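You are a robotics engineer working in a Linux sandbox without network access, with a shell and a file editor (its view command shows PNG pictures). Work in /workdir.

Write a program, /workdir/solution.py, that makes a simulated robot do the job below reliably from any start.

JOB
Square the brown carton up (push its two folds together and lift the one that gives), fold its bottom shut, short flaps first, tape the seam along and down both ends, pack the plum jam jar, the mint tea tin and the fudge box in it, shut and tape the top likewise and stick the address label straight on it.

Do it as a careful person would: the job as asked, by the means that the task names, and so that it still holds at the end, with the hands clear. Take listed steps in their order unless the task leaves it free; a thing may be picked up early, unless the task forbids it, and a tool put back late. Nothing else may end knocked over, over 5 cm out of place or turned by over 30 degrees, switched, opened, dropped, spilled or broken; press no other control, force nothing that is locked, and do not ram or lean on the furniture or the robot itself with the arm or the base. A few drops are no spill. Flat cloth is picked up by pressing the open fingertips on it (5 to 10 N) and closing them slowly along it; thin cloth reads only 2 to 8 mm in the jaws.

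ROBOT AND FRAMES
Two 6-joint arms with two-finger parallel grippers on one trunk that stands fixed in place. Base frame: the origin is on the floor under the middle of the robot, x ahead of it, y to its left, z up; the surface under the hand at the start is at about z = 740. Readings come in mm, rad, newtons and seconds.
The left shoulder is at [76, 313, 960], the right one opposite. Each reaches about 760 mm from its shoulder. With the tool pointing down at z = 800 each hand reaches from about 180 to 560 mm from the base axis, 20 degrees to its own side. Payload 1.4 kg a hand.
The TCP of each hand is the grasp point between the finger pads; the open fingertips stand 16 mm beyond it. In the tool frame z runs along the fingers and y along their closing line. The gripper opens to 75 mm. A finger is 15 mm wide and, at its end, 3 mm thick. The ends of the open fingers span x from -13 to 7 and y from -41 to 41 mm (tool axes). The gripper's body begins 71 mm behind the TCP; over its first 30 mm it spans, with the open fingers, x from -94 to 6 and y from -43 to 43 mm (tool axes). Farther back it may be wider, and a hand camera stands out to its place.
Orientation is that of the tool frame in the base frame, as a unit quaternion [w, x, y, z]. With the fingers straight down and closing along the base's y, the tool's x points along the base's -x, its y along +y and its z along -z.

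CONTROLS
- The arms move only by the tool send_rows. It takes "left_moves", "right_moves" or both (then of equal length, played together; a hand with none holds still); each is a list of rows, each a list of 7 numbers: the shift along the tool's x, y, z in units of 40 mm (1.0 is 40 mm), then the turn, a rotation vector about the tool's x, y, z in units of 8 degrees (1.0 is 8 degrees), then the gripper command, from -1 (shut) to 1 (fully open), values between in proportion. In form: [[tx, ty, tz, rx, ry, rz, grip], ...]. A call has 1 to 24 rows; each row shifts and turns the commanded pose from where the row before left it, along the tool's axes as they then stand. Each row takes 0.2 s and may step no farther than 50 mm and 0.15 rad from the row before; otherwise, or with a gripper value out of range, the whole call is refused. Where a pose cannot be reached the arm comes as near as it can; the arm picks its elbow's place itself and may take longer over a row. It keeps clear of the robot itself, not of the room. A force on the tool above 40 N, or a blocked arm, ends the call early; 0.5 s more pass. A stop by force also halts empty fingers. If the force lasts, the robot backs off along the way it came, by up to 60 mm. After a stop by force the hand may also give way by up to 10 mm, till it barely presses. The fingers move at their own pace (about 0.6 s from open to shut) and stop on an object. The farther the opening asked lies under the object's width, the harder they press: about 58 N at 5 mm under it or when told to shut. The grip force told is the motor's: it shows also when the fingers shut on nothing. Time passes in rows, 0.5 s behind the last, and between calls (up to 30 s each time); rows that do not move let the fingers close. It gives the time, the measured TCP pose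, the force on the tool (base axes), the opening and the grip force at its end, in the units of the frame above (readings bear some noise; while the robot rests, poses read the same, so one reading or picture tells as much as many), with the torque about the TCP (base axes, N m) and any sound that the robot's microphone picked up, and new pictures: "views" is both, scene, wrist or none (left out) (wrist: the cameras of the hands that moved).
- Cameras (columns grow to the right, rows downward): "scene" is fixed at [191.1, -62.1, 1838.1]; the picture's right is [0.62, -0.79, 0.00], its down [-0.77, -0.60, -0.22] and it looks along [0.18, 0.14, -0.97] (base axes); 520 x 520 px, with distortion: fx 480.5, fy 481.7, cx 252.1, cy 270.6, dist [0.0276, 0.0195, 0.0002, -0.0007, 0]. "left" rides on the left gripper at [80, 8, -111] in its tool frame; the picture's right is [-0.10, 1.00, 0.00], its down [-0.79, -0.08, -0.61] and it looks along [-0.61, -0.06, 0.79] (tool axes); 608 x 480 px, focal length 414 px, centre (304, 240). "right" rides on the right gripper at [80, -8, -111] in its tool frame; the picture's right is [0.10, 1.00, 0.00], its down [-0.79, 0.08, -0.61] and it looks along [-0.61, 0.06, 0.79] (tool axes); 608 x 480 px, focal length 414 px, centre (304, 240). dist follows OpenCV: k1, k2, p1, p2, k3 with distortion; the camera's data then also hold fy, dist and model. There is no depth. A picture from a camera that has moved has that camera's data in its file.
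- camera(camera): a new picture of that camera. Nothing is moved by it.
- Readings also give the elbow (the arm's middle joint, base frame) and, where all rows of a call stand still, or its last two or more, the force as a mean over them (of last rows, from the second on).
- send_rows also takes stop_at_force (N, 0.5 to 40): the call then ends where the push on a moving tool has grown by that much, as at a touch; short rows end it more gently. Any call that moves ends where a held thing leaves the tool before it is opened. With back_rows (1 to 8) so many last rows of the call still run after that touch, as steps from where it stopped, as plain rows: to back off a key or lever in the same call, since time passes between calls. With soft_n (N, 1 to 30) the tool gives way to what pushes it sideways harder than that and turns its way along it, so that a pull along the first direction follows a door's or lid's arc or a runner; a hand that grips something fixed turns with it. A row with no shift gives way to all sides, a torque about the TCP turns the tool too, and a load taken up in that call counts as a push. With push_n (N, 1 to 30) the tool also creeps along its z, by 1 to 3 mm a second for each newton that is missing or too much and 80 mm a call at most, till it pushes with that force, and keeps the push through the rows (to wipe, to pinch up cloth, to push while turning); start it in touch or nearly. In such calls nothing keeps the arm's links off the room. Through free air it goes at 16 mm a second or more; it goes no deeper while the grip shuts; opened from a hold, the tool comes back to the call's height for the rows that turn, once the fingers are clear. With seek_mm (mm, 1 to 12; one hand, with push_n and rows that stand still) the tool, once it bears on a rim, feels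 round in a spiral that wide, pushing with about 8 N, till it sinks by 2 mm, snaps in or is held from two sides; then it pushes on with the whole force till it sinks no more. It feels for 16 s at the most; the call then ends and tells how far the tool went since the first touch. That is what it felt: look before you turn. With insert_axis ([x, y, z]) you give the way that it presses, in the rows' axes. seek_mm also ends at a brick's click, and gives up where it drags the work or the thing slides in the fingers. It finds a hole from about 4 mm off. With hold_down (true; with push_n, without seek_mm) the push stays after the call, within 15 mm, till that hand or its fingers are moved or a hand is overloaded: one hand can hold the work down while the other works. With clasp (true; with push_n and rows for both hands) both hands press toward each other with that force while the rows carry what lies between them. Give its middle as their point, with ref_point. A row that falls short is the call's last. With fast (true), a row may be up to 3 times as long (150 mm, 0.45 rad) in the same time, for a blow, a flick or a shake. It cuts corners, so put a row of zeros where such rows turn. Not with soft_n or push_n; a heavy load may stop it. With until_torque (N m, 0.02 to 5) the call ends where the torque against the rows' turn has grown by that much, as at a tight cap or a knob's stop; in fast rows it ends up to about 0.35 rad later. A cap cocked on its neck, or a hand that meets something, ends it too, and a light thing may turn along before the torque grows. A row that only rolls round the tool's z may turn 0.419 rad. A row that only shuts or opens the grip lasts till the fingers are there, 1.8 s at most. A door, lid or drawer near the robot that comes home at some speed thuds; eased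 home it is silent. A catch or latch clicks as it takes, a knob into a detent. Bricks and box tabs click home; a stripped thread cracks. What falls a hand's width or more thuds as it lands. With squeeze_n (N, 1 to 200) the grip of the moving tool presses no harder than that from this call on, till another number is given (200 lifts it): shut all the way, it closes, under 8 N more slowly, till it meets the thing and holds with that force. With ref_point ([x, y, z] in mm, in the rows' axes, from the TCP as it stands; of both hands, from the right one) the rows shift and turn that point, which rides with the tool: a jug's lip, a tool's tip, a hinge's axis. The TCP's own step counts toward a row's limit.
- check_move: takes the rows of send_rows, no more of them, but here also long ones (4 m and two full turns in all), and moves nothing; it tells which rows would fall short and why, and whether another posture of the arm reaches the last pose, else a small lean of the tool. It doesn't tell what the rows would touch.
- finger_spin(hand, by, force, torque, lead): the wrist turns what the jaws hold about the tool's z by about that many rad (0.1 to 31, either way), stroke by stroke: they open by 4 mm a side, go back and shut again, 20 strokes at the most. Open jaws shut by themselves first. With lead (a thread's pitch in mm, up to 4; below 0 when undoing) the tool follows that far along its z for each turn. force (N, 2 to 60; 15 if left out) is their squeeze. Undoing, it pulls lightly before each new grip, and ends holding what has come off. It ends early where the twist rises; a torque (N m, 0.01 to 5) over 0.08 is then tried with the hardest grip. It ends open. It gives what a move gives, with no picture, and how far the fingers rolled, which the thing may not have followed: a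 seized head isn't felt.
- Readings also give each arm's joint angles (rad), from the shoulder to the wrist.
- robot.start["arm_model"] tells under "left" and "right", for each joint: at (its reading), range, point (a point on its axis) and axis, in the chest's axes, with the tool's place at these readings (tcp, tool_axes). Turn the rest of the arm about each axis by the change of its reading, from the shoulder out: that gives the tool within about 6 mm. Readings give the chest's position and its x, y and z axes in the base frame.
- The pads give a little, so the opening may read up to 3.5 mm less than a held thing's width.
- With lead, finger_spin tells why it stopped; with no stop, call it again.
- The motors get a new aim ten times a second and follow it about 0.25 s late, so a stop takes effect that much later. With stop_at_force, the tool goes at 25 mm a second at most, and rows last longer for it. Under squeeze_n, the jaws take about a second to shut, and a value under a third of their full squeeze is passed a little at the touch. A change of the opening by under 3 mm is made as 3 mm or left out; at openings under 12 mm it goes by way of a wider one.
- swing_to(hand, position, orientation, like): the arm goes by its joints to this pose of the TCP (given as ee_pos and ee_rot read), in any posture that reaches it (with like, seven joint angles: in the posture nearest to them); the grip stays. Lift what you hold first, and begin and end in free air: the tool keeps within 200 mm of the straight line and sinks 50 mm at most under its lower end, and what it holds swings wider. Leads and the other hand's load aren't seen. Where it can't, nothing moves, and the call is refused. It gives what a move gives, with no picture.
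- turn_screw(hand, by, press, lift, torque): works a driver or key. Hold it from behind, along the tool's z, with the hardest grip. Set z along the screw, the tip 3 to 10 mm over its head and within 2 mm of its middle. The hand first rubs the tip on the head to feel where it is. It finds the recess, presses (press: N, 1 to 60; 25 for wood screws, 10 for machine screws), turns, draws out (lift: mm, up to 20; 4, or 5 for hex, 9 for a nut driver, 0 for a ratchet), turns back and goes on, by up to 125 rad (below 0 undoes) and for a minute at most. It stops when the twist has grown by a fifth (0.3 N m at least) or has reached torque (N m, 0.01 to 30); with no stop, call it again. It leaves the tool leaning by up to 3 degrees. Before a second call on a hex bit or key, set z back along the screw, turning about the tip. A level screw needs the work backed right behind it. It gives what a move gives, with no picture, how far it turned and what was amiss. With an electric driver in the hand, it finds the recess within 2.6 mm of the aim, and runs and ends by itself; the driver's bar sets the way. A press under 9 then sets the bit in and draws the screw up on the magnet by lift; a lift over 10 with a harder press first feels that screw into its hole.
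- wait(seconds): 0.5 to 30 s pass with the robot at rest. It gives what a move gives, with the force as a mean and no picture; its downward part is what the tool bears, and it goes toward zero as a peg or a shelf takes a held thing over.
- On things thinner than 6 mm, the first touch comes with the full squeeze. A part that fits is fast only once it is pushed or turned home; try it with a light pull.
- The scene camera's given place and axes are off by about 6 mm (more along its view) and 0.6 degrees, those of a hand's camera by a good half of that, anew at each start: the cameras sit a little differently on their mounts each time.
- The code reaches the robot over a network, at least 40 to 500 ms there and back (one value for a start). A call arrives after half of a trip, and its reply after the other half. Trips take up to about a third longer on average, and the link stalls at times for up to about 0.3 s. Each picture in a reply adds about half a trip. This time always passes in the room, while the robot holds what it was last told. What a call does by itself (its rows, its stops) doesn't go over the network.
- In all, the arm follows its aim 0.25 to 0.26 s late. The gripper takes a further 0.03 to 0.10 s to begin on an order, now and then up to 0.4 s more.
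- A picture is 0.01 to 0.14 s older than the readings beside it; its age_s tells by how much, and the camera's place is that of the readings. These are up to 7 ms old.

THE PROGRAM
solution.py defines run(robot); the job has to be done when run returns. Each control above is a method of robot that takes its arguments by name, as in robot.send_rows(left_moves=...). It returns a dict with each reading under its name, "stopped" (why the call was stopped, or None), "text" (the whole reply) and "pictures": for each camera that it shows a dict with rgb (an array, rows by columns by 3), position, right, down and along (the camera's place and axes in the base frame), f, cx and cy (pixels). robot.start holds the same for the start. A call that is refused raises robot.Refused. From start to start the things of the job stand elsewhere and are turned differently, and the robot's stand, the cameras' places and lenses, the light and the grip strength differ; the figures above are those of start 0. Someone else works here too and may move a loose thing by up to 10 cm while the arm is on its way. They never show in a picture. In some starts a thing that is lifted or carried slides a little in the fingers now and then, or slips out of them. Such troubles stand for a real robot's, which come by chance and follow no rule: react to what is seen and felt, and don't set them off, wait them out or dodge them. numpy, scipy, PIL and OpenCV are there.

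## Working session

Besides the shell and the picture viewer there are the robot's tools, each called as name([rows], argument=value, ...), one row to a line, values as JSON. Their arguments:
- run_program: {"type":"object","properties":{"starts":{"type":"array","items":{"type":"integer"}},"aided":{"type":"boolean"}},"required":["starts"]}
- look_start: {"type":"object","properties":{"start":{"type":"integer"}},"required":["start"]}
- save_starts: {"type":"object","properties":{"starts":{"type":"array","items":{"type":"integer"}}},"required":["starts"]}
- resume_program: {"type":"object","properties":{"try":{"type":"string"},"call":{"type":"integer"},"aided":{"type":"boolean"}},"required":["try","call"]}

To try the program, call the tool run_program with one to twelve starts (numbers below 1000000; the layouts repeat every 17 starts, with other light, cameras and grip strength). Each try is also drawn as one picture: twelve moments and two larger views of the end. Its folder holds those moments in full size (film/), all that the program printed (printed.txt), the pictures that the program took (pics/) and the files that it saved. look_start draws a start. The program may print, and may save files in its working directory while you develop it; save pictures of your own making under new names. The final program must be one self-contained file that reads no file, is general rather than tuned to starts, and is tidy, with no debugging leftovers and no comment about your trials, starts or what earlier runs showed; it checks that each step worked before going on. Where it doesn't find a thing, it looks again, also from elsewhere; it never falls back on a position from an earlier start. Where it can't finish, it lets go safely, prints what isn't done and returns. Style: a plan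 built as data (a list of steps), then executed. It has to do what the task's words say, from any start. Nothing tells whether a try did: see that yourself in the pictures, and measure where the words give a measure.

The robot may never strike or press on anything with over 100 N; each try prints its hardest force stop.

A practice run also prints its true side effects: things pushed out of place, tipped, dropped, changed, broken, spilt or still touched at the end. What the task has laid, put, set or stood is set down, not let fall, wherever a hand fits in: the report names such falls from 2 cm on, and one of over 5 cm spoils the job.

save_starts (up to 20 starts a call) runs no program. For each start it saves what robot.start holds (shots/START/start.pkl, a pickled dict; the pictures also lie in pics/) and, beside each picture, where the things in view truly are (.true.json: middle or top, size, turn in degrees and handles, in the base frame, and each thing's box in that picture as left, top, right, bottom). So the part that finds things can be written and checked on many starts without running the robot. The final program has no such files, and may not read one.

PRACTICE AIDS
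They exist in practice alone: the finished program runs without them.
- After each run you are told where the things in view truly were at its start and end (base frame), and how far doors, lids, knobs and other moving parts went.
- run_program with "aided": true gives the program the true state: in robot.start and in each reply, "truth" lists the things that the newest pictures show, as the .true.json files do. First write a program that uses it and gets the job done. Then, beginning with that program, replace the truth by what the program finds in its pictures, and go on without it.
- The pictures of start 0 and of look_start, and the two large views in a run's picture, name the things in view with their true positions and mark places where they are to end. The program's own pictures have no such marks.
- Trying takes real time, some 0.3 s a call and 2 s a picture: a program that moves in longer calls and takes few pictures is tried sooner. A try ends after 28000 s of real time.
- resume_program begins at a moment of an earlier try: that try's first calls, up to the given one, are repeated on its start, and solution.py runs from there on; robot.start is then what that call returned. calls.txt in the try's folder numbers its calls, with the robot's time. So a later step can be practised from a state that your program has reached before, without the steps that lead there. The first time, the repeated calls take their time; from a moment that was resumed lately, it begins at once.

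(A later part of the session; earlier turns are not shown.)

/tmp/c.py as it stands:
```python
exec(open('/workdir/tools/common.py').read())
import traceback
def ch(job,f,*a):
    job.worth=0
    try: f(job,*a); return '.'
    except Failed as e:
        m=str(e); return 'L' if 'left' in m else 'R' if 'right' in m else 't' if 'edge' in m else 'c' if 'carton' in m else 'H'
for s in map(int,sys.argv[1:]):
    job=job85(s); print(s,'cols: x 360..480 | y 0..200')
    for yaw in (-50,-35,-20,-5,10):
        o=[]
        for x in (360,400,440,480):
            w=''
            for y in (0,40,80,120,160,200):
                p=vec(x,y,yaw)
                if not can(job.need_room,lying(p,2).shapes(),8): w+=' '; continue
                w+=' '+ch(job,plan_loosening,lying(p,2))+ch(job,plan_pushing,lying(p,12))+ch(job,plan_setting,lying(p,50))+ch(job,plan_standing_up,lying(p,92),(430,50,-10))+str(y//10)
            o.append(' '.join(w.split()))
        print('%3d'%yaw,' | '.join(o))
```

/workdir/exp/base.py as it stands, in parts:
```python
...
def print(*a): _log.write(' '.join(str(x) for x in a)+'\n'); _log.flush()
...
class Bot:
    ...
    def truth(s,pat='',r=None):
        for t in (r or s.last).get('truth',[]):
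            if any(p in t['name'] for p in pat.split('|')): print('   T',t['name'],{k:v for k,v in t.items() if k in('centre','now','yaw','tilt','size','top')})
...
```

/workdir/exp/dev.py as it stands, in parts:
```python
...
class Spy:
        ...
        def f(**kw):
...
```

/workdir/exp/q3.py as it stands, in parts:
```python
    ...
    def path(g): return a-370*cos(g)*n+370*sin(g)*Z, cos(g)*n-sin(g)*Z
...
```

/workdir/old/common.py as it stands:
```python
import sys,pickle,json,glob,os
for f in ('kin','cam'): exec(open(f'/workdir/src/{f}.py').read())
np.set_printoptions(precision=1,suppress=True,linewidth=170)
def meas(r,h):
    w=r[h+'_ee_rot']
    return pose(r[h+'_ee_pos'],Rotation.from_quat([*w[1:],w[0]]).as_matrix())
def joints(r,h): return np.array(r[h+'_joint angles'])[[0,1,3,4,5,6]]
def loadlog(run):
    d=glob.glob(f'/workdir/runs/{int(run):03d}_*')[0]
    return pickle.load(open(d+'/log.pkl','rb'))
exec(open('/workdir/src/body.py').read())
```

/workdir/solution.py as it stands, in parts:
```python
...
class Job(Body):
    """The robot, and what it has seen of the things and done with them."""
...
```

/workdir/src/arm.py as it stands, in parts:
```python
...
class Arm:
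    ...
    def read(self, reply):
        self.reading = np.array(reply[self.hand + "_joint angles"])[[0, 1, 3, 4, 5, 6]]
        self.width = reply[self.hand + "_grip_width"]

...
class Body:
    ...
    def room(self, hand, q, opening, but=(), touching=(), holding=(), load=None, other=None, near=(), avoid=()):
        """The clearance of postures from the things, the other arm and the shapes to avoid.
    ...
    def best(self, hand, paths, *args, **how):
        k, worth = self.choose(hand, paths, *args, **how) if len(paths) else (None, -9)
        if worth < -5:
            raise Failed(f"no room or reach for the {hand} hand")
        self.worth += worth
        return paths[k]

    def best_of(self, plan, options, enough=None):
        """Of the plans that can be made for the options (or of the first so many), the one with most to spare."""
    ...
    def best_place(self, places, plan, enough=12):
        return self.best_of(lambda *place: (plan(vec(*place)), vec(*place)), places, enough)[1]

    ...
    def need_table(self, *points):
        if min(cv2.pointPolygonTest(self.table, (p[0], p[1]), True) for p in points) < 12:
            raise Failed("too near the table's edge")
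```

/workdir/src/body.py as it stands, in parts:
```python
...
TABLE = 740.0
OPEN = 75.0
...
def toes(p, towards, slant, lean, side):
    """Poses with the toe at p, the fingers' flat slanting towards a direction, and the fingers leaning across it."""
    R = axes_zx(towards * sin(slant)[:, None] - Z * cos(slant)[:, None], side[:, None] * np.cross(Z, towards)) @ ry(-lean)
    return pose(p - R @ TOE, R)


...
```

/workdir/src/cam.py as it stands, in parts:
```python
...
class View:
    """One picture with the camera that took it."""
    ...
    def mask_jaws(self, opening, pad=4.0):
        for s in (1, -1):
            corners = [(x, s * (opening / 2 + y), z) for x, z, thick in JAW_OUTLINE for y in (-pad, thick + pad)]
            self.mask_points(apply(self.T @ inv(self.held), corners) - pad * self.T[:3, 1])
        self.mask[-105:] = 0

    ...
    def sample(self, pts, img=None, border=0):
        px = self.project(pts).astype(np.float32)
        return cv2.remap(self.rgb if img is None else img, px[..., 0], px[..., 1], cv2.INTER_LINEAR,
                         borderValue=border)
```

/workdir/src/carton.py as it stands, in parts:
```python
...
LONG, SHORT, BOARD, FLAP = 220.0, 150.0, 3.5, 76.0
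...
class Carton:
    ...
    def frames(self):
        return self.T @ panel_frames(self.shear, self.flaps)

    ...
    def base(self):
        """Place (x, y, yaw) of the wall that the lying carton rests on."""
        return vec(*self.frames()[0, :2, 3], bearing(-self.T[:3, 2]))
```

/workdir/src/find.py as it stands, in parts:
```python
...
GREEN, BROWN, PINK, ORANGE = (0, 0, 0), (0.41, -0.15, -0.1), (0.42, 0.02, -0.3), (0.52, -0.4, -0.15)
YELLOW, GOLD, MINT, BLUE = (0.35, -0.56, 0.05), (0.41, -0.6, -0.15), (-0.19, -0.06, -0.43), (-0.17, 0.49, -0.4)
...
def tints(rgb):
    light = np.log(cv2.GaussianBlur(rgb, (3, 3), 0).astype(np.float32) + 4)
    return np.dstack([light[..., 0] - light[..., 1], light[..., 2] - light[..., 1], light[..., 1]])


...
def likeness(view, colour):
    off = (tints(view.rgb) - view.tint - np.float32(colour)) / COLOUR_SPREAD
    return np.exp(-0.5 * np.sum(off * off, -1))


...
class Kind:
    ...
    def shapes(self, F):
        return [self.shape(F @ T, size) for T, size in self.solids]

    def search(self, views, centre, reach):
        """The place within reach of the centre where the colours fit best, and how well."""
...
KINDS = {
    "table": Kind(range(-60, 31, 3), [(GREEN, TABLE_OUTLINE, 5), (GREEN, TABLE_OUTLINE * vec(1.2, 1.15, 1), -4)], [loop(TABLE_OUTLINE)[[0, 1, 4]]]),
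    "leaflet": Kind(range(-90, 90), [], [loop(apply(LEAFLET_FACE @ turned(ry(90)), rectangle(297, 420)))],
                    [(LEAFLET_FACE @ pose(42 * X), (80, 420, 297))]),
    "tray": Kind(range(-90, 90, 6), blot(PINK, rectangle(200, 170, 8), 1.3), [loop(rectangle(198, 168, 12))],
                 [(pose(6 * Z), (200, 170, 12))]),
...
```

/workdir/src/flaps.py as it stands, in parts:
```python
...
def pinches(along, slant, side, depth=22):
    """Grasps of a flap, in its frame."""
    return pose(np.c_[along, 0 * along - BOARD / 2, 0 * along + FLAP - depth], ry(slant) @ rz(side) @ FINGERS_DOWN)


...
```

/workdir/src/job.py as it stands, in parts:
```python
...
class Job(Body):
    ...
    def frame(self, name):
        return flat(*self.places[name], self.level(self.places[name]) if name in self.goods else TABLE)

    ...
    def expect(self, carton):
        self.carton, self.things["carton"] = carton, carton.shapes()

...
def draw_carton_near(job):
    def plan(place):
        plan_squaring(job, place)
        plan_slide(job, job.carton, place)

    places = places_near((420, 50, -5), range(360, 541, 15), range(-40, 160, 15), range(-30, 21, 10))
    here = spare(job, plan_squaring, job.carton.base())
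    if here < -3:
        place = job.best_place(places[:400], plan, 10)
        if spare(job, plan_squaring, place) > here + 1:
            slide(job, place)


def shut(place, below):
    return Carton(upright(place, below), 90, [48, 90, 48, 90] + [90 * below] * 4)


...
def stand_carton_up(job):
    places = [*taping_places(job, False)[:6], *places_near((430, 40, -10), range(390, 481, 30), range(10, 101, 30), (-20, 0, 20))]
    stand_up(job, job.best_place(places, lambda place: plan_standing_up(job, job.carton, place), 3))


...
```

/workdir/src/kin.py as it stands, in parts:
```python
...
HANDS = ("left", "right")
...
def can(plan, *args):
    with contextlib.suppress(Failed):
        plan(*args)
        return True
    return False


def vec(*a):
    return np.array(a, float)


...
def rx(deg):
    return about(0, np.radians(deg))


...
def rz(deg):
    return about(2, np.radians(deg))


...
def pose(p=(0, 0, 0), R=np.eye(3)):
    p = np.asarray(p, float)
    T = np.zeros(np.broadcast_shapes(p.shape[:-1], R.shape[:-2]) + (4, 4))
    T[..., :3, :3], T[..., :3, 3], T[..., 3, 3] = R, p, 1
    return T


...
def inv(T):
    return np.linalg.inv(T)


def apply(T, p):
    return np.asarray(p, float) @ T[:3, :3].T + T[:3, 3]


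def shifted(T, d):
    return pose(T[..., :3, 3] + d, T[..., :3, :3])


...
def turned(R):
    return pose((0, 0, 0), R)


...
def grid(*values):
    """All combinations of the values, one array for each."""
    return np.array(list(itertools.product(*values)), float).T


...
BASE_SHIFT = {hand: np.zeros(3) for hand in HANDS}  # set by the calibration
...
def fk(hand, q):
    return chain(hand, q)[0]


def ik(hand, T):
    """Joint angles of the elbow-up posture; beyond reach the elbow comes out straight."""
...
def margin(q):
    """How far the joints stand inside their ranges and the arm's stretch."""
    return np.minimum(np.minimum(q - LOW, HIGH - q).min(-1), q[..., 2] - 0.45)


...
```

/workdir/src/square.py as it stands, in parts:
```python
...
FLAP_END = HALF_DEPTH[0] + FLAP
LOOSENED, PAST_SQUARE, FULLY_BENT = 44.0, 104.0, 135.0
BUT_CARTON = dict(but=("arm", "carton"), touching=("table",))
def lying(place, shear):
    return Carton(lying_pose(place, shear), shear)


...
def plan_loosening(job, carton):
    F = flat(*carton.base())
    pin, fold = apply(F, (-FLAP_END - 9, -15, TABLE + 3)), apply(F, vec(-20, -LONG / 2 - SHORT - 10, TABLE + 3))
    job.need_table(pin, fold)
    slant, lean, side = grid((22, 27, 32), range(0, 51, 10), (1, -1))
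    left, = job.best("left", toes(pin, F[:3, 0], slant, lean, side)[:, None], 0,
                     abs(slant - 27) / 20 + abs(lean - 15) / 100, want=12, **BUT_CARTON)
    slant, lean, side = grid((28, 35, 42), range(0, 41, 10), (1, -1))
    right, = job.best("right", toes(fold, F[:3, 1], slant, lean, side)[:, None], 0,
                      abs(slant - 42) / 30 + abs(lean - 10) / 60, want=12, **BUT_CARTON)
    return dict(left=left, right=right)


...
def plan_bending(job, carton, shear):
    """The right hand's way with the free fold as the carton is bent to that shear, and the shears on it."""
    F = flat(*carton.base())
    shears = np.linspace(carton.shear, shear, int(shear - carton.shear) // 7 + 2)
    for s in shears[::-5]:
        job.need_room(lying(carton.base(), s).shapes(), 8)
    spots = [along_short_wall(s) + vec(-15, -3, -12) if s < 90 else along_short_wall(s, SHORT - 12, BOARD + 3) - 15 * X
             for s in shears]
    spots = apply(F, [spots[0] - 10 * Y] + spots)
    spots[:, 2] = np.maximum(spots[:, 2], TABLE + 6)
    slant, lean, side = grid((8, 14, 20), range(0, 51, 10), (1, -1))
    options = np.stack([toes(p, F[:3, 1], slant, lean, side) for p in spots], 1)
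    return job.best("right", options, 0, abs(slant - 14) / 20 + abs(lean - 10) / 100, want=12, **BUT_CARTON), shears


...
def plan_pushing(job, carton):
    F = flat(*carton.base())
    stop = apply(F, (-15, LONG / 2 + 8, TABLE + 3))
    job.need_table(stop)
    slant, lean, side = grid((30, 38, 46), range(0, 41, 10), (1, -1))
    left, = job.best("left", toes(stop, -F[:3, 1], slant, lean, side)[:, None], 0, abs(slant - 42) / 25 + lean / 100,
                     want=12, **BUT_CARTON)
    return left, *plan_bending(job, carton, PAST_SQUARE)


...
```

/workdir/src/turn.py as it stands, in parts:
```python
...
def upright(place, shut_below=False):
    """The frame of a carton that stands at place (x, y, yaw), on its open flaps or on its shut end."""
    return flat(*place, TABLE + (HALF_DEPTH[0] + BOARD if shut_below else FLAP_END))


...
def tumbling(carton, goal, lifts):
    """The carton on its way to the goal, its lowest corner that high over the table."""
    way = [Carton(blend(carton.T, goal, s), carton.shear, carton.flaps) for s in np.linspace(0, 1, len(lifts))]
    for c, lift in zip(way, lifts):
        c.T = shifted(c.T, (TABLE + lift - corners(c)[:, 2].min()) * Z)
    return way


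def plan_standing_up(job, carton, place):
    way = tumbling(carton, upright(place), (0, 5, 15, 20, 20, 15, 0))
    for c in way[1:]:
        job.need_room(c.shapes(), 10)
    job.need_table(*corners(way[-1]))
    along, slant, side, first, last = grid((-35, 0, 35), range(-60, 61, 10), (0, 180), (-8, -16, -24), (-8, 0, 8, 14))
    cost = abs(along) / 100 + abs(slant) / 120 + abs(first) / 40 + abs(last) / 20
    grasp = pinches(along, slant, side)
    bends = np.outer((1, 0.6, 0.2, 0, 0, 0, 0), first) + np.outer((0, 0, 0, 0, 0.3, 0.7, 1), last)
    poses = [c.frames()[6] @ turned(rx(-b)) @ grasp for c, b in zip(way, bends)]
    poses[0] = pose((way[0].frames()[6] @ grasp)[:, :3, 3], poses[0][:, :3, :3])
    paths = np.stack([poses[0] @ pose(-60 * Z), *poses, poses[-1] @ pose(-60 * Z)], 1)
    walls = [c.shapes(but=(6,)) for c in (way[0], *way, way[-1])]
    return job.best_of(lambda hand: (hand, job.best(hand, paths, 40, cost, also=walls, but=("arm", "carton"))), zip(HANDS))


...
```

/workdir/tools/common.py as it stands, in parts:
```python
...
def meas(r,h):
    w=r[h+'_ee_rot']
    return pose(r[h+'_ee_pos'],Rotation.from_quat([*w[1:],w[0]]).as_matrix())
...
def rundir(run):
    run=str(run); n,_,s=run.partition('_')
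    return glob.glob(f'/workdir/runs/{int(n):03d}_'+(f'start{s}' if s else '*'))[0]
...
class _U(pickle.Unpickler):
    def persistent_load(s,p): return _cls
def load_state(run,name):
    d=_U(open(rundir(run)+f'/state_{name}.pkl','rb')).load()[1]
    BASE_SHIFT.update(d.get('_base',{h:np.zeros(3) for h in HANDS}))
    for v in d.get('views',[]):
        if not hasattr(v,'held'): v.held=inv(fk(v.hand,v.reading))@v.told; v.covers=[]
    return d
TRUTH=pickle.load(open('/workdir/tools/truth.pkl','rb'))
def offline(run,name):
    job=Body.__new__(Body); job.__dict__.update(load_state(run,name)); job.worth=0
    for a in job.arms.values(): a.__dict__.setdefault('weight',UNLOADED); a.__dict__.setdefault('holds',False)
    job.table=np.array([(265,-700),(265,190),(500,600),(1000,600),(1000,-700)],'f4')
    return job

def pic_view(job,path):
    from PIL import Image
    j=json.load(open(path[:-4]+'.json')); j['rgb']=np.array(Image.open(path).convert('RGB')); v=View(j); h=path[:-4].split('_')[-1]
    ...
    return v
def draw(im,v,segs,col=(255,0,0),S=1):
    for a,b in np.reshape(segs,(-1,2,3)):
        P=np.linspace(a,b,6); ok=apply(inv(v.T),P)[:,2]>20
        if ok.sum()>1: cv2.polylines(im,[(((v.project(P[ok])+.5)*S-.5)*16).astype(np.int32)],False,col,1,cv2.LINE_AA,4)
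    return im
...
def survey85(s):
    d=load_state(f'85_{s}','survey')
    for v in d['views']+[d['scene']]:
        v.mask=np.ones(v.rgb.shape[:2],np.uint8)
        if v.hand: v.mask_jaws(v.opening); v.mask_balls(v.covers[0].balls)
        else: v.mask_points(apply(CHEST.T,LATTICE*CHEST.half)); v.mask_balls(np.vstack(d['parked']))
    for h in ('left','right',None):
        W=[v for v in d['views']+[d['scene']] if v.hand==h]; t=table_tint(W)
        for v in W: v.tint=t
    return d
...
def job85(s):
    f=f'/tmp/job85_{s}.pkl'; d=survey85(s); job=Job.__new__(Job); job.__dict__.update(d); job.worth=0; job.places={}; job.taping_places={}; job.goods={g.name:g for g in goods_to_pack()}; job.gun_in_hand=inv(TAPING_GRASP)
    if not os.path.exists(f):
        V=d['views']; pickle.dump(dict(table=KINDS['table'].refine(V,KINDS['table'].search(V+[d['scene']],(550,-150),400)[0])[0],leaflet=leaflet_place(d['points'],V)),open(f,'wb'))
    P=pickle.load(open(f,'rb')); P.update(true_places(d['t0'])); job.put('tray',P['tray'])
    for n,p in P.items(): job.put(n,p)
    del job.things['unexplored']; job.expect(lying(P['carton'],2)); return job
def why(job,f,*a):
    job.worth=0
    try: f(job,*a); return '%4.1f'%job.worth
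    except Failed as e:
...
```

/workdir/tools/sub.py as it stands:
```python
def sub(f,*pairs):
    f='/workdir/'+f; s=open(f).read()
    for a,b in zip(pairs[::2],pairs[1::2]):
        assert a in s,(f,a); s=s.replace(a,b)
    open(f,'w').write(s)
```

```bash
cd /workdir && python3 - <<'E'
import sys,re; sys.path.insert(0,'/workdir/tools')
from sub import sub
sub('src/square.py','''    pin, fold = apply(F, (-FLAP_END - 9, -15, TABLE + 3)), apply(F, vec(-20, -LONG / 2 - SHORT - 10, TABLE + 3))
    job.need_table(pin, fold)
    slant, lean, side = grid((22, 27, 32), range(0, 51, 10), (1, -1))
    left, = job.best("left", toes(pin, F[:3, 0], slant, lean, side)[:, None], 0,
                     abs(slant - 27) / 20 + abs(lean - 15) / 100, want=12, **BUT_CARTON)
    slant, lean, side = grid((28, 35, 42), range(0, 41, 10), (1, -1))
    right, = job.best("right", toes(fold, F[:3, 1], slant, lean, side)[:, None], 0,
                      abs(slant - 42) / 30 + abs(lean - 10) / 60, want=12, **BUT_CARTON)''','''    slant, lean, side = grid((17, 22, 27, 32), range(0, 61, 10), (1, -1))
    pin = apply(F, (-FLAP_END - 9, -15, TABLE + 3))
    left, = job.best("left", toes(pin, F[:3, 0], slant, lean, side)[:, None], 0,
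                     abs(slant - 27) / 20 + abs(lean - 15) / 100, want=12, **BUT_CARTON)
    along, slant, lean, side = grid((-34, -20), (21, 28, 35, 42), range(0, 61, 10), (1, -1))
    folds = apply(F, vec(0, -LONG / 2 - SHORT - 10, TABLE + 3) + np.outer(along, X))
    right, = job.best("right", toes(folds, F[:3, 1], slant, lean, side)[:, None], 0,
                      abs(slant - 42) / 30 + abs(lean - 10) / 60 + abs(along + 20) / 100, want=12, **BUT_CARTON)
    job.need_table(pin, folds[0])''','slant, lean, side = grid((8, 14, 20), range(0, 51, 10), (1, -1))','slant, lean, side = grid((2, 8, 14, 20), range(0, 61, 10), (1, -1))',
'slant, lean, side = grid((30, 38, 46), range(0, 41, 10), (1, -1))','slant, lean, side = grid((22, 30, 38, 46), range(0, 61, 10), (1, -1))')
sub('src/turn.py','along, slant, side, first, last = grid((-35, 0, 35), range(-60, 61, 10),','along, slant, side, first, last = grid((-35, 0, 35), range(-80, 81, 10),')
E
export OMP_NUM_THREADS=1; sed -i 's/(-50,-35,-20,-5,10)/(-35,-20,-5,10)/; s/(360,400,440,480)/(400,420,440,470)/;s/(0,40,80,120,160,200)/(60,90,120,150)/' /tmp/c.py; python3 /tmp/c.py 9 >/tmp/c0 & python3 /tmp/c.py 15 6 > /tmp/c1; wait; cat /tmp/c0 /tmp/c1; grep -A4 "^def pinches" src/flaps.py >/dev/null; grep "loosen:\|feel_down" runs/029*/trace.txt | head -12 | cut -c1-150
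```

```text
9 cols: x 360..480 | y 0..200
-35 Rc.H6 Rc.H9 Rc.H12 RccH15 | R..H9 R..H12 R.cH15 | R..H12 ..cH15 | ..cH12
-20 ...H12 ...H15 | ...H12 ...H15 | ...H12 ..cH15 | ...H12 ..cH15
 -5 ..LH9 ..LH12 ..LH15 | ..L.9 ..LH12 ..LH15 | RR..9 ...H12 ..cH15 | RR..9 R...12 ..cH15
 10 RRL.9 R.L.12 ..L.15 | RRL.9 R.L.12 ..L.15 | RR..9 R...12 ..c.15 | 
15 cols: x 360..480 | y 0..200
-35  |  |  | 
-20 R..H9 RccH12 | ...H9 | ...H9 | 
 -5 R.L.9 ..L.12 | R.L.9 ..L.12 | R...9 ....12 | R...9 Rcc.12
 10 R.L.9 R.L.12 |  |  | 
6 cols: x 360..480 | y 0..200
-35 Rc.H6 Rc.H9 Rc.H12 Rc.H15 | RR.H6 RR.H9 R..H12 R..H15 | R..H6 R..H9 R..H12 ...H15 | ....6 ...H9 ...H12 ...H15
-20 ...H6 ...H9 ...H12 ...H15 | ...H6 ...H9 ...H12 ...H15 | .c.H6 .c.H9 ...H12 ...H15 | ...H15
 -5 ..LH15 | ..LH15 | ...H15 | ...H15
 10 ..L.12 ..L.15 | ..L.15 | ....15 | R...15
74 feel_down:659 t113 l [294.1 54.2 767.3] F[ 0.5 -0.1 -0.5] w0 r [ 381.1 -216.6 768.5] F[ 0.3 0.7 -0.1] w0
75 feel_down:659 t114 l [295.4 54.4 758.3] F[ 0.4 -0.2 -0.3] w0 r [ 380.1 -215.3 761. ] F[ 0.1 0.4 -0.1] w0
76 feel_down:659 t115 l [297. 52.6 750.6] F[-1.1 1.1 1.8] w0 r [ 378.3 -215.9 750.1] F[ 0.8 1.1 -1. ] w0
77 feel_down:660 t118 l [296. 54.2 743.8] F[ 3.5 -2.7 -9.2] w0 r [ 379.1 -214.6 743.3] F[ 3.1 2.6 -6.6] w0
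78 loosen:1041 t120 l [281.5 58. 750.3] F[-0.4 -0.2 0.7] w0 r [ 377.2 -212.5 747.8] F[ 2.4 1.5 -3. ] w0
79 loosen:1042 t121 l [292.4 56.1 751.5] F[-0.2 -0.5 -0.1] w0
80 loosen:1042 t122 l [297.3 52.5 751.3] F[-0.2 -0.1 0.2] w0
81 loosen:1042 t123 l [299.8 53. 749.8] F[ 0.2 -0.2 -0.9] w0
82 loosen:1043 t124 l [310.1 52.1 748.3] F[-0.4 0.8 1.2] w0
83 loosen:1045 t129 l [309.6 54.7 745.5] F[ 1.8 -0.8 -13.1] w0
84 loosen:1056 t130 r [ 376.1 -204.8 744.6] F[ 2.7 2. -3.1] w0
85 loosen:1058 t136 l [309.4 51.3 746.2] F[ 1.7 -3.7 -12.9] w0 r [ 386.2 -160.1 849.4] F[-0.9 3.1 0.4] w0
```

```bash
cd /workdir && cat > /tmp/d.py <<'E'
exec(open('/workdir/tools/common.py').read())
job=job85(9)
for L in ((440,120,-20),(440,150,-5),(470,120,-20)):
  c=lying(L,92); o=''
  for goal in ((430,50,-10),(430,50,170),(430,50,-90),(430,50,-45),(480,100,-10)): o+=why(job,plan_standing_up,c,goal)
  print(L,o)
  for first in (-8,-24,-40):
    along,slant,side=grid((-70,-35,0,35,70),range(-80,81,10),(0,180)); g=pinches(along,slant,side)
    P=pose((c.frames()[6]@g)[:,:3,3],(c.frames()[6]@turned(rx(-first))@g)[:,:3,:3]); P=np.stack([P@pose(-60*Z),P],1)
    for h in HANDS:
        q=ik(h,P); m=margin(q).min(1); r=job.room(h,q,40,but=('arm','carton'),near=c.shapes(but=(6,))).min(1); ok=(m>0.09)&(r>0)
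        print('  ',first,h,(m>0.09).sum(),ok.sum(),sorted({(int(a),int(s)) for a,s in zip(along[ok],slant[ok])})[:9])
E
python3 /tmp/d.py
```

```text
(440, 120, -20)  sta-1.2-1.4 sta sta
   -8 left 6 1 [(70, 30)]
   -8 right 38 0 []
   -24 left 45 23 [(-70, -30), (-70, -10), (-70, 0), (-70, 40), (-70, 50), (-35, -30), (-35, -20), (-35, -10), (-35, 40)]
   -24 right 32 25 [(-70, -60), (-70, -50), (-70, -40), (-70, -30), (-70, -20), (-70, -10), (-35, -70), (-35, -60), (-35, -50)]
   -40 left 91 77 [(-70, -40), (-70, -30), (-70, -20), (-70, -10), (-70, 0), (-70, 10), (-70, 20), (-70, 30), (-70, 40)]
   -40 right 35 28 [(-70, -70), (-70, -60), (-70, -50), (-70, -40), (-70, -30), (-70, -20), (-70, -10), (-35, -80), (-35, -70)]
(440, 150, -5)  sta-0.9-1.4 sta sta
   -8 left 10 0 []
   -8 right 47 0 []
   -24 left 40 25 [(-70, -30), (-70, -20), (-70, -10), (-70, 0), (-70, 10), (-35, -30), (-35, -20), (-35, -10), (-35, 0)]
   -24 right 49 31 [(-70, -60), (-70, -50), (-70, -40), (-70, -30), (-70, -20), (-70, -10), (-70, 0), (-35, -70), (-35, -60)]
   -40 left 89 72 [(-70, -30), (-70, -20), (-70, -10), (-70, 0), (-70, 10), (-70, 20), (-70, 30), (-70, 40), (-70, 50)]
   -40 right 40 33 [(-70, -70), (-70, -60), (-70, -50), (-70, -40), (-70, -30), (-70, -20), (-70, -10), (-70, 0), (-35, -80)]
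(470, 120, -20)  sta-1.0-1.2 sta sta
   -8 left 11 2 [(70, -50), (70, 30)]
   -8 right 44 1 [(70, -20)]
   -24 left 54 34 [(-70, -40), (-70, -30), (-70, -20), (-70, -10), (-70, 0), (-70, 30), (-70, 40), (-70, 50), (-35, -30)]
   -24 right 34 26 [(-70, -70), (-70, -60), (-70, -50), (-70, -40), (-70, -30), (-70, -20), (-70, -10), (-35, -70), (-35, -60)]
   -40 left 96 81 [(-70, -50), (-70, -40), (-70, -30), (-70, -20), (-70, -10), (-70, 0), (-70, 10), (-70, 20), (-70, 30)]
   -40 right 35 28 [(-70, -70), (-70, -60), (-70, -50), (-70, -40), (-70, -30), (-70, -20), (-70, -10), (-35, -80), (-35, -70)]
```

```bash
cd /workdir && python3 - <<'E'
import sys,re; sys.path.insert(0,'/workdir/tools')
from sub import sub
sub('src/turn.py','''def plan_standing_up(job, carton, place):
    way = tumbling(carton, upright(place), (0,''','''def plan_standing_up(job, carton, place):
    return job.best_of(lambda turn: plan_swinging_up(job, carton, upright(place) @ turned(rz(turn))), zip((0, 180)))


def plan_swinging_up(job, carton, goal):
    way = tumbling(carton, goal, (0,''')
sub('src/job.py','''range(360, 541, 15), range(-40, 160, 15), range(-30, 21, 10))''','''range(380, 501, 15), range(-40, 185, 15), range(-28, 21, 8))
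    places = [place for place in places if can(job.need_room, lying(place, 2).shapes() + lying(place, FULLY_BENT).shapes(), 10)]''','job.best_place(places[:400], plan, 10)','job.best_place(places, plan, 14)')
E
cat > /tmp/c.py <<'E'
exec(open('/workdir/tools/common.py').read())
def T(n,f):
    t=time.time(); job.worth=0
    try: r=f()
    except Failed as e: r=e
    print(' ',n,'%.0fs'%(time.time()-t),end=' '); return r
for s in map(int,sys.argv[1:]):
    job=job85(s); R=[job.carton.base()]; slide=stand_up=lambda j,p:R.append(p); print(s,R[0],end='')
    T('slide',lambda:draw_carton_near(job)); p=R[-1]; print(p,why(job,plan_loosening,lying(p,2)),why(job,plan_pushing,lying(p,12)),why(job,plan_setting,lying(p,50)),end=''); job.expect(lying(p,92))
    T('stand',lambda:stand_carton_up(job)); p=R[-1]; print(p,why(job,plan_taping,shut(p,0)),why(job,plan_standing_up,job.carton,p))
E
export OMP_NUM_THREADS=1; python3 /tmp/c.py 0 1 2 3 >/tmp/c0 & python3 /tmp/c.py 6 9 12 15 > /tmp/c1; wait; cat /tmp/c0 /tmp/c1; tools/b exp/all.py
```

```text
0 [376.   7.  -7.]  slide 28s [470. -40. -28.] -0.2 -1.2 -2.1  stand 15s [395.  20. -14.] -0.5 -0.9
1 [375.  33.  11.]  slide 44s [440.  65. -12.] -0.5 -0.2 -2.9  stand 13s [395.  45. -14.] -0.5 -1.1
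2 [463.  69.  20.]  slide 43s [440.  65. -12.] -0.1 -0.2 -3.1  stand 16s [395.  20. -14.] -0.5 -0.9
3 [466.  23. -24.]  slide 35s [466.  23. -24.] -0.1 -1.0 -3.5  stand 15s [395.  20. -14.] -0.5 -0.9
6 [437. 173.  -6.]  slide 31s [440.  95. -20.] -0.2 -0.9 -3.0  stand 14s [395.  20. -20.] -0.5 -1.2
9 [355. 100.  -0.]  slide 33s [455. 110. -20.] -1.1 -0.4 -3.2  stand 16s [395.  20. -14.] -0.5 -1.0
12 [477.  86.   8.]  slide 24s [455.  95.  -4.] -0.5 -0.4 -2.7  stand 15s [410.  20. -14.] -0.5 -0.9
15 [354. 110. -20.]  slide 15s [455.  95. -20.] -1.3 -2.1 -4.8  stand 13s [395.  45. -14.] -0.5 -1.0
```

run_program(starts=[6,15], aided=true)

```text
start 6: the program ran to its end; ended at 657 s after 308 calls; force stops 0; side effects: none; picture: runs/086_start6/film.png
truly, at the start (base frame, mm): brown carton middle [437.0, 173.0, 742.0], turned -96.0 degrees; plum jam jar middle [514.0, 402.0, 778.0], turned 101.0 degrees; brown carton inside top [393.0, 178.0, 818.0], turned -96.0 degrees; mint tea tin middle [494.0, 505.0, 779.0], turned 101.0 degrees; fudge box middle [587.0, 472.0, 764.0], turned 103.0 degrees; address label middle [535.0, -198.0, 815.0], turned -97.0 degrees; brown carton back bottom flap middle [332.0, 34.0, 751.0], turned to 0.0 degrees (shut 90.0, open 0.0); brown carton back wall middle [421.0, 24.0, 751.0], turned to 178.0 degrees (shut 90.0, open 0.0); brown carton front bottom flap middle [349.0, 183.0, 742.0], turned to 0.0 degrees (shut 90.0, open 0.0); brown carton left bottom flap middle [357.0, 217.0, 748.0], turned to 0.0 degrees (shut 90.0, open 0.0); brown carton back top flap middle [509.0, 14.0, 751.0], turned to 0.0 degrees (shut 90.0, open 0.0); brown carton left wall middle [441.0, 208.0, 748.0], turned to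 2.0 degrees (shut 90.0, open 0.0); brown carton front top flap middle [526.0, 163.0, 742.0], turned to 0.0 degrees (shut 90.0, open 0.0); brown carton left top flap middle [525.0, 199.0, 748.0], turned to 0.0 degrees (shut 90.0, open 0.0); label feeder middle [561.0, -201.0, 777.0], turned -97.0 degrees; gift tray middle [543.0, 463.0, 746.0], turned 101.0 degrees
truly, at the end (base frame, mm): brown carton middle [454.0, 35.0, 866.0], turned 161.0 degrees; plum jam jar middle [514.0, 402.0, 778.0], turned 101.0 degrees; brown carton inside top [429.0, -38.0, 911.0], turned 161.0 degrees; mint tea tin middle [494.0, 505.0, 779.0], turned 101.0 degrees; fudge box middle [587.0, 472.0, 764.0], turned 103.0 degrees; address label middle [535.0, -198.0, 815.0], turned -97.0 degrees; brown carton back bottom flap middle [413.0, -84.0, 943.0], turned to 47.4 degrees (shut 90.0, open 0.0); brown carton back wall middle [404.0, -111.0, 866.0], turned to 90.1 degrees (shut 90.0, open 0.0); brown carton right bottom flap middle [359.0, -14.0, 915.0], turned to 86.7 degrees (shut 90.0, open 0.0); blue tape gun middle [442.0, -382.0, 769.0], turned -11.0 degrees; brown carton front bottom flap middle [445.0, 10.0, 945.0], turned to 43.7 degrees (shut 90.0, open 0.0); brown carton left bottom flap middle [499.0, -62.0, 915.0], turned to 86.7 degrees (shut 90.0, open 0.0); brown carton back top flap middle [405.0, -109.0, 778.0], turned to 2.0 degrees (shut 90.0, open 0.0); brown carton right wall middle [323.0, -2.0, 866.0], turned to 89.9 degrees (shut 90.0, open 0.0); brown carton left wall middle [535.0, -74.0, 866.0], turned to 89.9 degrees (shut 90.0, open 0.0); label feeder middle [561.0, -201.0, 777.0], turned -97.0 degrees
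truly, parts that move: brown carton back bottom flap turns from 90 (shut) to 0 (open) degrees: 0 at the start, -17.1 to 90.3 on the way, 47.4 at the end; brown carton back wall turns from 90 (shut) to 0 (open) degrees: 178 at the start, 45 to 178 on the way, 90.1 at the end; brown carton front bottom flap turns from 90 (shut) to 0 (open) degrees: 0 at the start, -1 to 84.9 on the way, 43.7 at the end; brown carton left bottom flap turns from 90 (shut) to 0 (open) degrees: 0 at the start, 0 to 105.6 on the way, 86.7 at the end; brown carton back top flap turns from 90 (shut) to 0 (open) degrees: 0 at the start, 0 to 9.2 on the way, 2 at the end; brown carton left wall turns from 90 (shut) to 0 (open) degrees: 2 at the start, 2 to 135 on the way, 89.9 at the end; brown carton front top flap turns from 90 (shut) to 0 (open) degrees: 0 at the start, -3.8 to 2.8 on the way, -0.5 at the end; brown carton left top flap turns from 90 (shut) to 0 (open) degrees: 0 at the start, -0.1 to 1 on the way, -0.1 at the end

start 15: the program ran to its end; ended at 587 s after 278 calls; force stops 0; side effects: none; picture: runs/086_start15/film.png
truly, at the start (base frame, mm): brown carton middle [354.0, 110.0, 742.0], turned -110.0 degrees; plum jam jar middle [383.0, 449.0, 778.0], turned -59.0 degrees; brown carton inside top [312.0, 126.0, 818.0], turned -110.0 degrees; mint tea tin middle [438.0, 359.0, 779.0], turned -59.0 degrees; fudge box middle [339.0, 357.0, 764.0], turned -57.0 degrees; address label middle [405.0, -262.0, 815.0], turned -97.0 degrees; brown carton back bottom flap middle [219.0, 0.0, 751.0], turned to 0.0 degrees (shut 90.0, open 0.0); brown carton back wall middle [303.0, -31.0, 751.0], turned to 178.0 degrees (shut 90.0, open 0.0); gift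 tray middle [377.0, 381.0, 746.0], turned -59.0 degrees; brown carton front bottom flap middle [270.0, 141.0, 742.0], turned to 0.0 degrees (shut 90.0, open 0.0); brown carton back top flap middle [386.0, -61.0, 751.0], turned to 0.0 degrees (shut 90.0, open 0.0); brown carton left bottom flap middle [286.0, 172.0, 748.0], turned to 0.0 degrees (shut 90.0, open 0.0); brown carton left wall middle [366.0, 143.0, 748.0], turned to 2.0 degrees (shut 90.0, open 0.0); brown carton front top flap middle [437.0, 80.0, 742.0], turned to 0.0 degrees (shut 90.0, open 0.0); brown carton left top flap middle [446.0, 114.0, 748.0], turned to 0.0 degrees (shut 90.0, open 0.0); label feeder middle [431.0, -265.0, 777.0], turned -97.0 degrees
truly, at the end (base frame, mm): brown carton middle [373.0, 102.0, 866.0], turned 167.0 degrees; plum jam jar middle [383.0, 449.0, 778.0], turned -59.0 degrees; brown carton inside top [355.0, 27.0, 911.0], turned 167.0 degrees; mint tea tin middle [438.0, 359.0, 779.0], turned -59.0 degrees; fudge box middle [339.0, 357.0, 764.0], turned -57.0 degrees; address label middle [405.0, -262.0, 815.0], turned -97.0 degrees; brown carton front bottom flap middle [367.0, 77.0, 946.0], turned to 40.8 degrees (shut 90.0, open 0.0); brown carton right bottom flap middle [283.0, 44.0, 915.0], turned to 86.7 degrees (shut 90.0, open 0.0); blue tape gun middle [313.0, -430.0, 769.0], turned -8.0 degrees; label feeder middle [431.0, -265.0, 777.0], turned -97.0 degrees; brown carton back bottom flap middle [343.0, -21.0, 943.0], turned to 46.5 degrees (shut 90.0, open 0.0); gift tray middle [377.0, 381.0, 746.0], turned -59.0 degrees; brown carton back wall middle [337.0, -48.0, 866.0], turned to 90.1 degrees (shut 90.0, open 0.0); brown carton right wall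 middle [246.0, 53.0, 866.0], turned to 89.9 degrees (shut 90.0, open 0.0); brown carton front top flap middle [373.0, 103.0, 778.0], turned to -1.5 degrees (shut 90.0, open 0.0); brown carton left bottom flap middle [427.0, 10.0, 916.0], turned to 86.6 degrees (shut 90.0, open 0.0)
truly, parts that move: brown carton back bottom flap turns from 90 (shut) to 0 (open) degrees: 0 at the start, -9.7 to 90.3 on the way, 46.5 at the end; brown carton back wall turns from 90 (shut) to 0 (open) degrees: 178 at the start, 45 to 178 on the way, 90.1 at the end; brown carton front bottom flap turns from 90 (shut) to 0 (open) degrees: 0 at the start, 0 to 81.6 on the way, 40.8 at the end; brown carton back top flap turns from 90 (shut) to 0 (open) degrees: 0 at the start, -2.5 to 7.4 on the way, 7.4 at the end; brown carton left bottom flap turns from 90 (shut) to 0 (open) degrees: 0 at the start, 0 to 90.3 on the way, 86.6 at the end; brown carton left wall turns from 90 (shut) to 0 (open) degrees: 2 at the start, 2 to 135 on the way, 89.9 at the end; brown carton front top flap turns from 90 (shut) to 0 (open) degrees: 0 at the start, -2.5 to 5 on the way, -1.5 at the end; brown carton left top flap turns from 90 (shut) to 0 (open) degrees: 0 at the start, 0 to 0.2 on the way, 0.2 at the end
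```

```bash
cd /workdir && cat > tools/s <<'E'
#!/bin/bash
# short summary of a run: tools/s 86 [filter]
cd /workdir; for d in runs/$(printf %03d ${1%%_*})_*${2:-}; do echo "## $d"; grep -v "^== mark" $d/out.txt | cut -c1-${W:-150} | tail -n ${N:-200}; grep "^== mark" $d/out.txt | tail -1; done
E
chmod +x tools/s; tools/s 86 t6; N=22 tools/s 86 t15
```

```text
## runs/086_start6
-- 0 look round
-- 1 find the things
     46 locate tray True [544.7 463.2 -79.6] err [ 1.7  0.2 -0.6]
     46 locate feeder True [ 476.1 -191.3   -6.5] err [-2.3 -0.2  0.5]
     46 locate gun True [ 345.5 -381.1  -10.1] err [-1.5  0.9  0.9]
     46 locate carton True [433.3 174.7  -5.3] err 
     46 locate fudge box True [586.3 472.5 -77.4] err [-0.7  0.5 -0.4]
     46 locate plum jam jar True [513.3 403.4  -0. ] err [-0.7  1.4  0. ]
     46 locate mint tea tin True [486.9 499.3   0. ] err [-7.1 -5.7  0. ]
     51 at [429 99 747] x[-11 -99 0] z[-99 11 0] sh2 fl[0 0 0 0 0 0 0 0]
-- 2 draw the flat carton within reach
     61 at [407 47 747] x[-35 -94 0] z[-94 35 -0] sh2 fl[0 0 0 0 0 0 0 0]
-- 3 lift the fold that gives
     83 at [418 51 762] x[-34 -94 0] z[-94 34 -0] sh14 fl[0 0 1 0 0 0 0 0]
-- 4 push the folds together
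     104 at [426 82 803] x[-35 -94 -0] z[-94 35 0] sh52 fl[0 0 1 0 0 0 0 0]
-- 5 set the carton square
  NOTE 113 the left forearm leant on something, up to 4 N
     123 at [446 128 819] x[-36 -93 -0] z[-93 36 0] sh93 fl[0 0 1 0 0 0 0 0]
-- 6 stand the carton bottom up
     141 at [435 39 866] x[ 97 -24 -0] z[ 0 -0 100] sh70 fl[-3 0 0 0 0 0 2 0]
-- 7 fold the bottom's near short flap
     155 at [437 30 866] x[ 95 -32 0] z[ -0 0 100] sh87 fl[-5 0 0 55 1 0 0 0]
-- 8 crease the bottom's near short flap
  STOP 162 stopped in row 3 (left hand): the held thing left the tool; the commanded pose is now the measured one
     170 at [438 32 866] x[ 95 -30 -0] z[ 0 -0 100] sh87 fl[-5 0 0 99 1 0 0 0]
-- 9 fold the bottom's far short flap
     183 at [442 33 866] x[ 96 -29 -0] z[ 0 -0 100] sh88 fl[-5 54 0 86 1 0 0 0]
-- 10 fold the bottom's first long flap
     203 at [440 33 866] x[ 96 -29 -0] z[ 0 -0 100] sh87 fl[46 84 -1 89 1 0 1 0]
-- 11 fold the bottom's second long flap
     218 at [431 -32 866] x[ 95 -32 0] z[ 0 0 100] sh90 fl[46 86 29 86 1 0 1 0]
     231 at [429 -38 866] x[ 95 -32 0] z[ 0 0 100] sh90 fl[47 86 43 86 2 0 1 0]
-- 12 bring the bottom within the tape gun's reach
     236 at [429 -38 866] x[ 95 -32 0] z[ 0 0 100] sh90 fl[47 86 43 86 2 0 1 0]
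-- 13 tape the bottom
     242 locate gun False [ 345.5 -381.1  -10.1] err [-1.5  0.9  0.9]
     246 locate gun True [ 344.5 -381.8  -10.4] err [-2.5  0.2  0.6]
     251 locate gun False [ 344.5 -381.8  -10.4] err [-2.5  0.2  0.6]
     255 locate gun True [ 344.1 -381.6  -10.4] err [-2.9  0.4  0.6]
trouble as I tape the bottom: the gun does not show clearly
     260 at [429 -38 866] x[ 95 -32 0] z[ 0 0 100] sh90 fl[47 86 43 86 2 0 1 0]
     266 locate gun False [ 344.1 -381.6  -10.4] err [-2.9  0.4  0.6]
     270 locate gun True [ 344.6 -381.7  -10.4] err [-2.4  0.3  0.6]
     275 locate gun False [ 344.6 -381.7  -10.4] err [-2.4  0.3  0.6]
     279 locate gun True [ 344.6 -381.9  -10.4] err [-2.4  0.1  0.6]
trouble as I tape the bottom: the gun does not show clearly
     284 at [429 -38 866] x[ 95 -32 0] z[ 0 0 100] sh90 fl[47 86 43 86 2 0 1 0]
     290 locate gun False [ 344.6 -381.9  -10.4] err [-2.4  0.1  0.6]
     294 locate gun True [ 344.7 -382.1  -10.4] err [-2.3 -0.1  0.6]
     299 locate gun False [ 344.7 -382.1  -10.4] err [-2.3 -0.1  0.6]
     303 locate gun True [ 344.4 -382.   -10.4] err [-2.6 -0.   0.6]
trouble as I tape the bottom: the gun does not show clearly
     308 at [429 -38 866] x[ 95 -32 0] z[ 0 0 100] sh90 fl[47 86 43 86 2 0 1 0]
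GAVE UP the gun does not show clearly
== mark 13 call 236 t 560.5 real 822
## runs/086_start15
     200 at [356 53 866] x[ 97 -22 0] z[ -0 -0 100] sh88 fl[45 84 0 88 0 0 1 0]
-- 11 fold the bottom's second long flap
     214 at [355 27 866] x[ 97 -23 0] z[ -0 -1 100] sh90 fl[46 86 40 86 0 0 -1 0]
-- 12 bring the bottom within the tape gun's reach
     219 at [355 27 866] x[ 97 -23 0] z[ -0 -1 100] sh90 fl[46 86 40 86 0 0 -1 0]
-- 13 tape the bottom
     225 locate gun False [ 219.  -435.5   -7.8] err [ 1.  -1.5  0.2]
     229 locate gun True [ 216.9 -434.9   -7.5] err [-1.1 -0.9  0.5]
     234 locate gun False [ 216.9 -434.9   -7.5] err [-1.1 -0.9  0.5]
     238 locate gun True [ 216.7 -435.1   -7.4] err [-1.3 -1.1  0.6]
trouble as I tape the bottom: the gun does not show clearly
     243 at [355 27 866] x[ 97 -23 0] z[ -0 -1 100] sh90 fl[46 86 40 86 0 0 -1 0]
     249 locate gun False [ 216.7 -435.1   -7.4] err [-1.3 -1.1  0.6]
     253 locate gun True [ 216.9 -435.1   -7.5] err [-1.1 -1.1  0.5]
     258 locate gun False [ 216.9 -435.1   -7.5] err [-1.1 -1.1  0.5]
     262 locate gun True [ 216.7 -434.7   -7.5] err [-1.3 -0.7  0.5]
trouble as I tape the bottom: the gun does not show clearly
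     267 at [355 27 866] x[ 97 -23 0] z[ -0 -1 100] sh90 fl[46 86 40 86 0 0 -1 0]
     273 locate gun True [ 217.2 -435.1   -7. ] err [-0.8 -1.1  1. ]
trouble as I tape the bottom: no room or reach for the hands
     278 at [355 27 866] x[ 97 -23 0] z[ -0 -1 100] sh90 fl[46 86 40 86 0 0 -1 0]
GAVE UP no room or reach for the hands
== mark 13 call 219 t 510.2 real 745
```

```bash
cd /workdir && ls runs/086_start6/pics | sed -n '48,56p' | tr '\n' ' '; grep -n "camera" runs/086_start6/calls.txt | sed -n '55,66p' | cut -c1-80; awk '$1>=204 && $1<=216' runs/086_start6/trace.txt | cut -c1-130; awk '$1>=110 && $1<=115' runs/086_start6/trace.txt | cut -c1-150
```

```text
058_scene.png 062_scene.json 062_scene.png 063_left.json 063_left.png 064_right.json 064_right.png 075_scene.json 075_scene.png 229:229 557.0 s camera
230:230 557.3 s camera
231:231 557.5 s camera
234:234 560.7 s camera
235:235 560.9 s camera
236:236 561.2 s camera
239:239 567.8 s camera
241:241 571.0 s camera
242:242 571.3 s camera
243:243 572.0 s camera
246:246 575.6 s camera
248:248 579.0 s camera
204 travel:666 t504 r [ 304.4 -306.5 1032.2] F[ 0.3 0.4 -0.3] w29
205 travel:666 t508 l [ 475.2 125.4 1032.8] F[-0.6 -0. 0.7] w0
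206 press_flap:1576 t510 l [ 475.5 125.4 1019.1] F[ 0.2 -0.2 -0.1] w0
207 press_flap:1576 t511 l [ 473.7 126.1 1008. ] F[-0.3 0.2 -0.2] w0
208 press_flap:1576 t512 l [ 473.7 126.1 1002.7] F[ 0. 0.3 -0.5] w0
209 press_flap:1585 t517 l [459.8 95.6 988.8] F[ 0.6 -2.7 -12.5] w0
210 press_flap:1585 t518 l [456.8 86.5 984.6] F[ 1.4 -1. -14.9] w0
211 press_flap:1585 t519 l [433.3 77.8 936.7] F[-0.1 0.4 -5.4] w0
212 press_flap:1591 t522 l [434.2 79.2 922.4] F[ 2.6 -1.6 -15.8] w0
213 fold_flap:1598 t526 l [ 466.9 99.1 1036.3] F[-0.8 -0.4 1.2] w0
214 travel:666 t530 l [ 329. 309.6 1030.8] F[ 0.9 -0.7 -1.5] w0
215 travel:666 t531 r [ 302.9 -306.1 1031. ] F[ 0.8 0.5 -1.3] w29
110 bend:1182 t270 r [351.4 -74. 857.5] F[ 0. -0.1 0.1] w0
111 bend:1182 t272 r [351.1 -74.2 846.6] F[ 0. -0. -0.1] w0
112 bend:1186 t277 l [340.3 174.7 750. ] F[ -2.2 -1. -10. ] w0 r [399.6 43.9 880.6] F[-0.3 0.9 0.4] w0
113 bend:1186 t282 l [340.7 175.3 749.8] F[ -0.8 -2. -11.2] w0 r [421.3 110.5 840.8] F[ 1.2 4.4 -8.5] w0
114 bend:1188 t297 l [340.6 175.1 749.9] F[ -0.8 -2. -11.3] w0 r [421. 111. 840.5] F[ 1.2 4.4 -8.3] w0
115 bend:1190 t303 r [388.9 23.3 877.9] F[-0.1 -0.1 0.8] w0
```

```bash
cd /workdir && python3 - <<'E'
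s=open('tools/common.py').read()
a=s.index('def load_state'); b=s.index('def draw(')
s=s[:a]+'''def load_state(run,name):
    d=_U(open(rundir(run)+f'/state_{name}.pkl','rb')).load()[1]
    BASE_SHIFT.update(d.get('_base',{h:np.zeros(3) for h in HANDS})); return d
def load(f): return _U(open(f,'rb')).load()
TRUTH=pickle.load(open('/workdir/tools/truth.pkl','rb'))
def offline(run,name):
    job=Job.__new__(Job); job.__dict__.update(load_state(run,name)); job.worth=0; return job
def pic_view(job,path):
    from PIL import Image
    j=json.load(open(path[:-4]+'.json')); j['rgb']=np.array(Image.open(path).convert('RGB')); v=View(j); h=path[:-4].split('_')[-1]; v.tint=job.tints[h]
    if h=='scene': return v
    r=pickle.load(open('/workdir/shots/0/start.pkl','rb')); a=job.arms[h]; v.hand=h; v.held=inv(meas(r,h))@View(r['pictures'][h]).T
    v.reading=ik(h,shifted(v.T@inv(v.held),BASE_SHIFT[h])); v.T=fk(h,v.reading+a.offset)@v.held@a.mount; v.mask_jaws(OPEN)
    return v
'''+s[b:]
s=s.replace("    for v in d['views']+[d['scene']]:\n        v.mask=","    for v in d['views']+[d['scene']]:\n        if v.hand and not hasattr(v,'held'): v.held=inv(fk(v.hand,v.reading))@v.told\n        v.mask=")
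open('tools/common.py','w').write(s)
E
cat > /tmp/d.py <<'E'
exec(open('/workdir/tools/common.py').read())
job=offline('86_6','13'); F=sorted(glob.glob(rundir('86_6')+'/pics/*.png')); F=[f for f in F if int(f.split('/')[-1][:3])>=237][:3]; print([f[-13:] for f in F])
V=[pic_view(job,f) for f in F]; print(KINDS['gun'].search(V,job.places['gun'],140))
rows=[]
for v in V[:2]:
    rows.append(np.hstack([v.rgb]+[np.dstack([likeness(v,c)*255]*3).astype(np.uint8) for c in (BLUE,ORANGE)]))
    G=job.frame('gun'); t=tints(v.rgb)-v.tint
    for p in ((0,0,42),(130,45,54),(130,71,54)): print(v.sample(apply(G,p)[None,None],t).round(2).tolist())
cv2.imwrite('/tmp/o.png',cv2.resize(np.vstack(rows),None,fx=.6,fy=.6,interpolation=cv2.INTER_AREA)[...,::-1])
E
python3 /tmp/d.py
```

```text
['237_right.png', '251_scene.png', '/252_left.png']
(array([ 345.5, -381.1,   -5. ]), np.float32(0.19462797))
[[[0.0, 0.0, 0.0]]]
[[[0.0, 0.0, 0.0]]]
[[[0.0, 0.0, 0.0]]]
[[[0.0, 0.0, 0.0]]]
[[[-0.23999999463558197, 0.5400000214576721, -0.5]]]
[[[0.5400000214576721, -0.5699999928474426, -0.17000000178813934]]]Traceback (most recent call last):
  File "/tmp/d.py", line 9, in <module>
    cv2.imwrite('/tmp/o.png',cv2.resize(np.vstack(rows),None,fx=.6,fy=.6,interpolation=cv2.INTER_AREA)[...,::-1])
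                                        ~~~~~~~~~^^^^^^
    return _nx.concatenate(arrs, 0, dtype=dtype, casting=casting)
           ~~~~~~~~~~~~~~~^^^^^^^^^^^^^^^^^^^^^^^^^^^^^^^^^^^^^^^
ValueError: all the input array dimensions except for the concatenation axis must match exactly, but along dimension 1, the array at index 0 has size 1824 and the array at index 1 has size 1560
```

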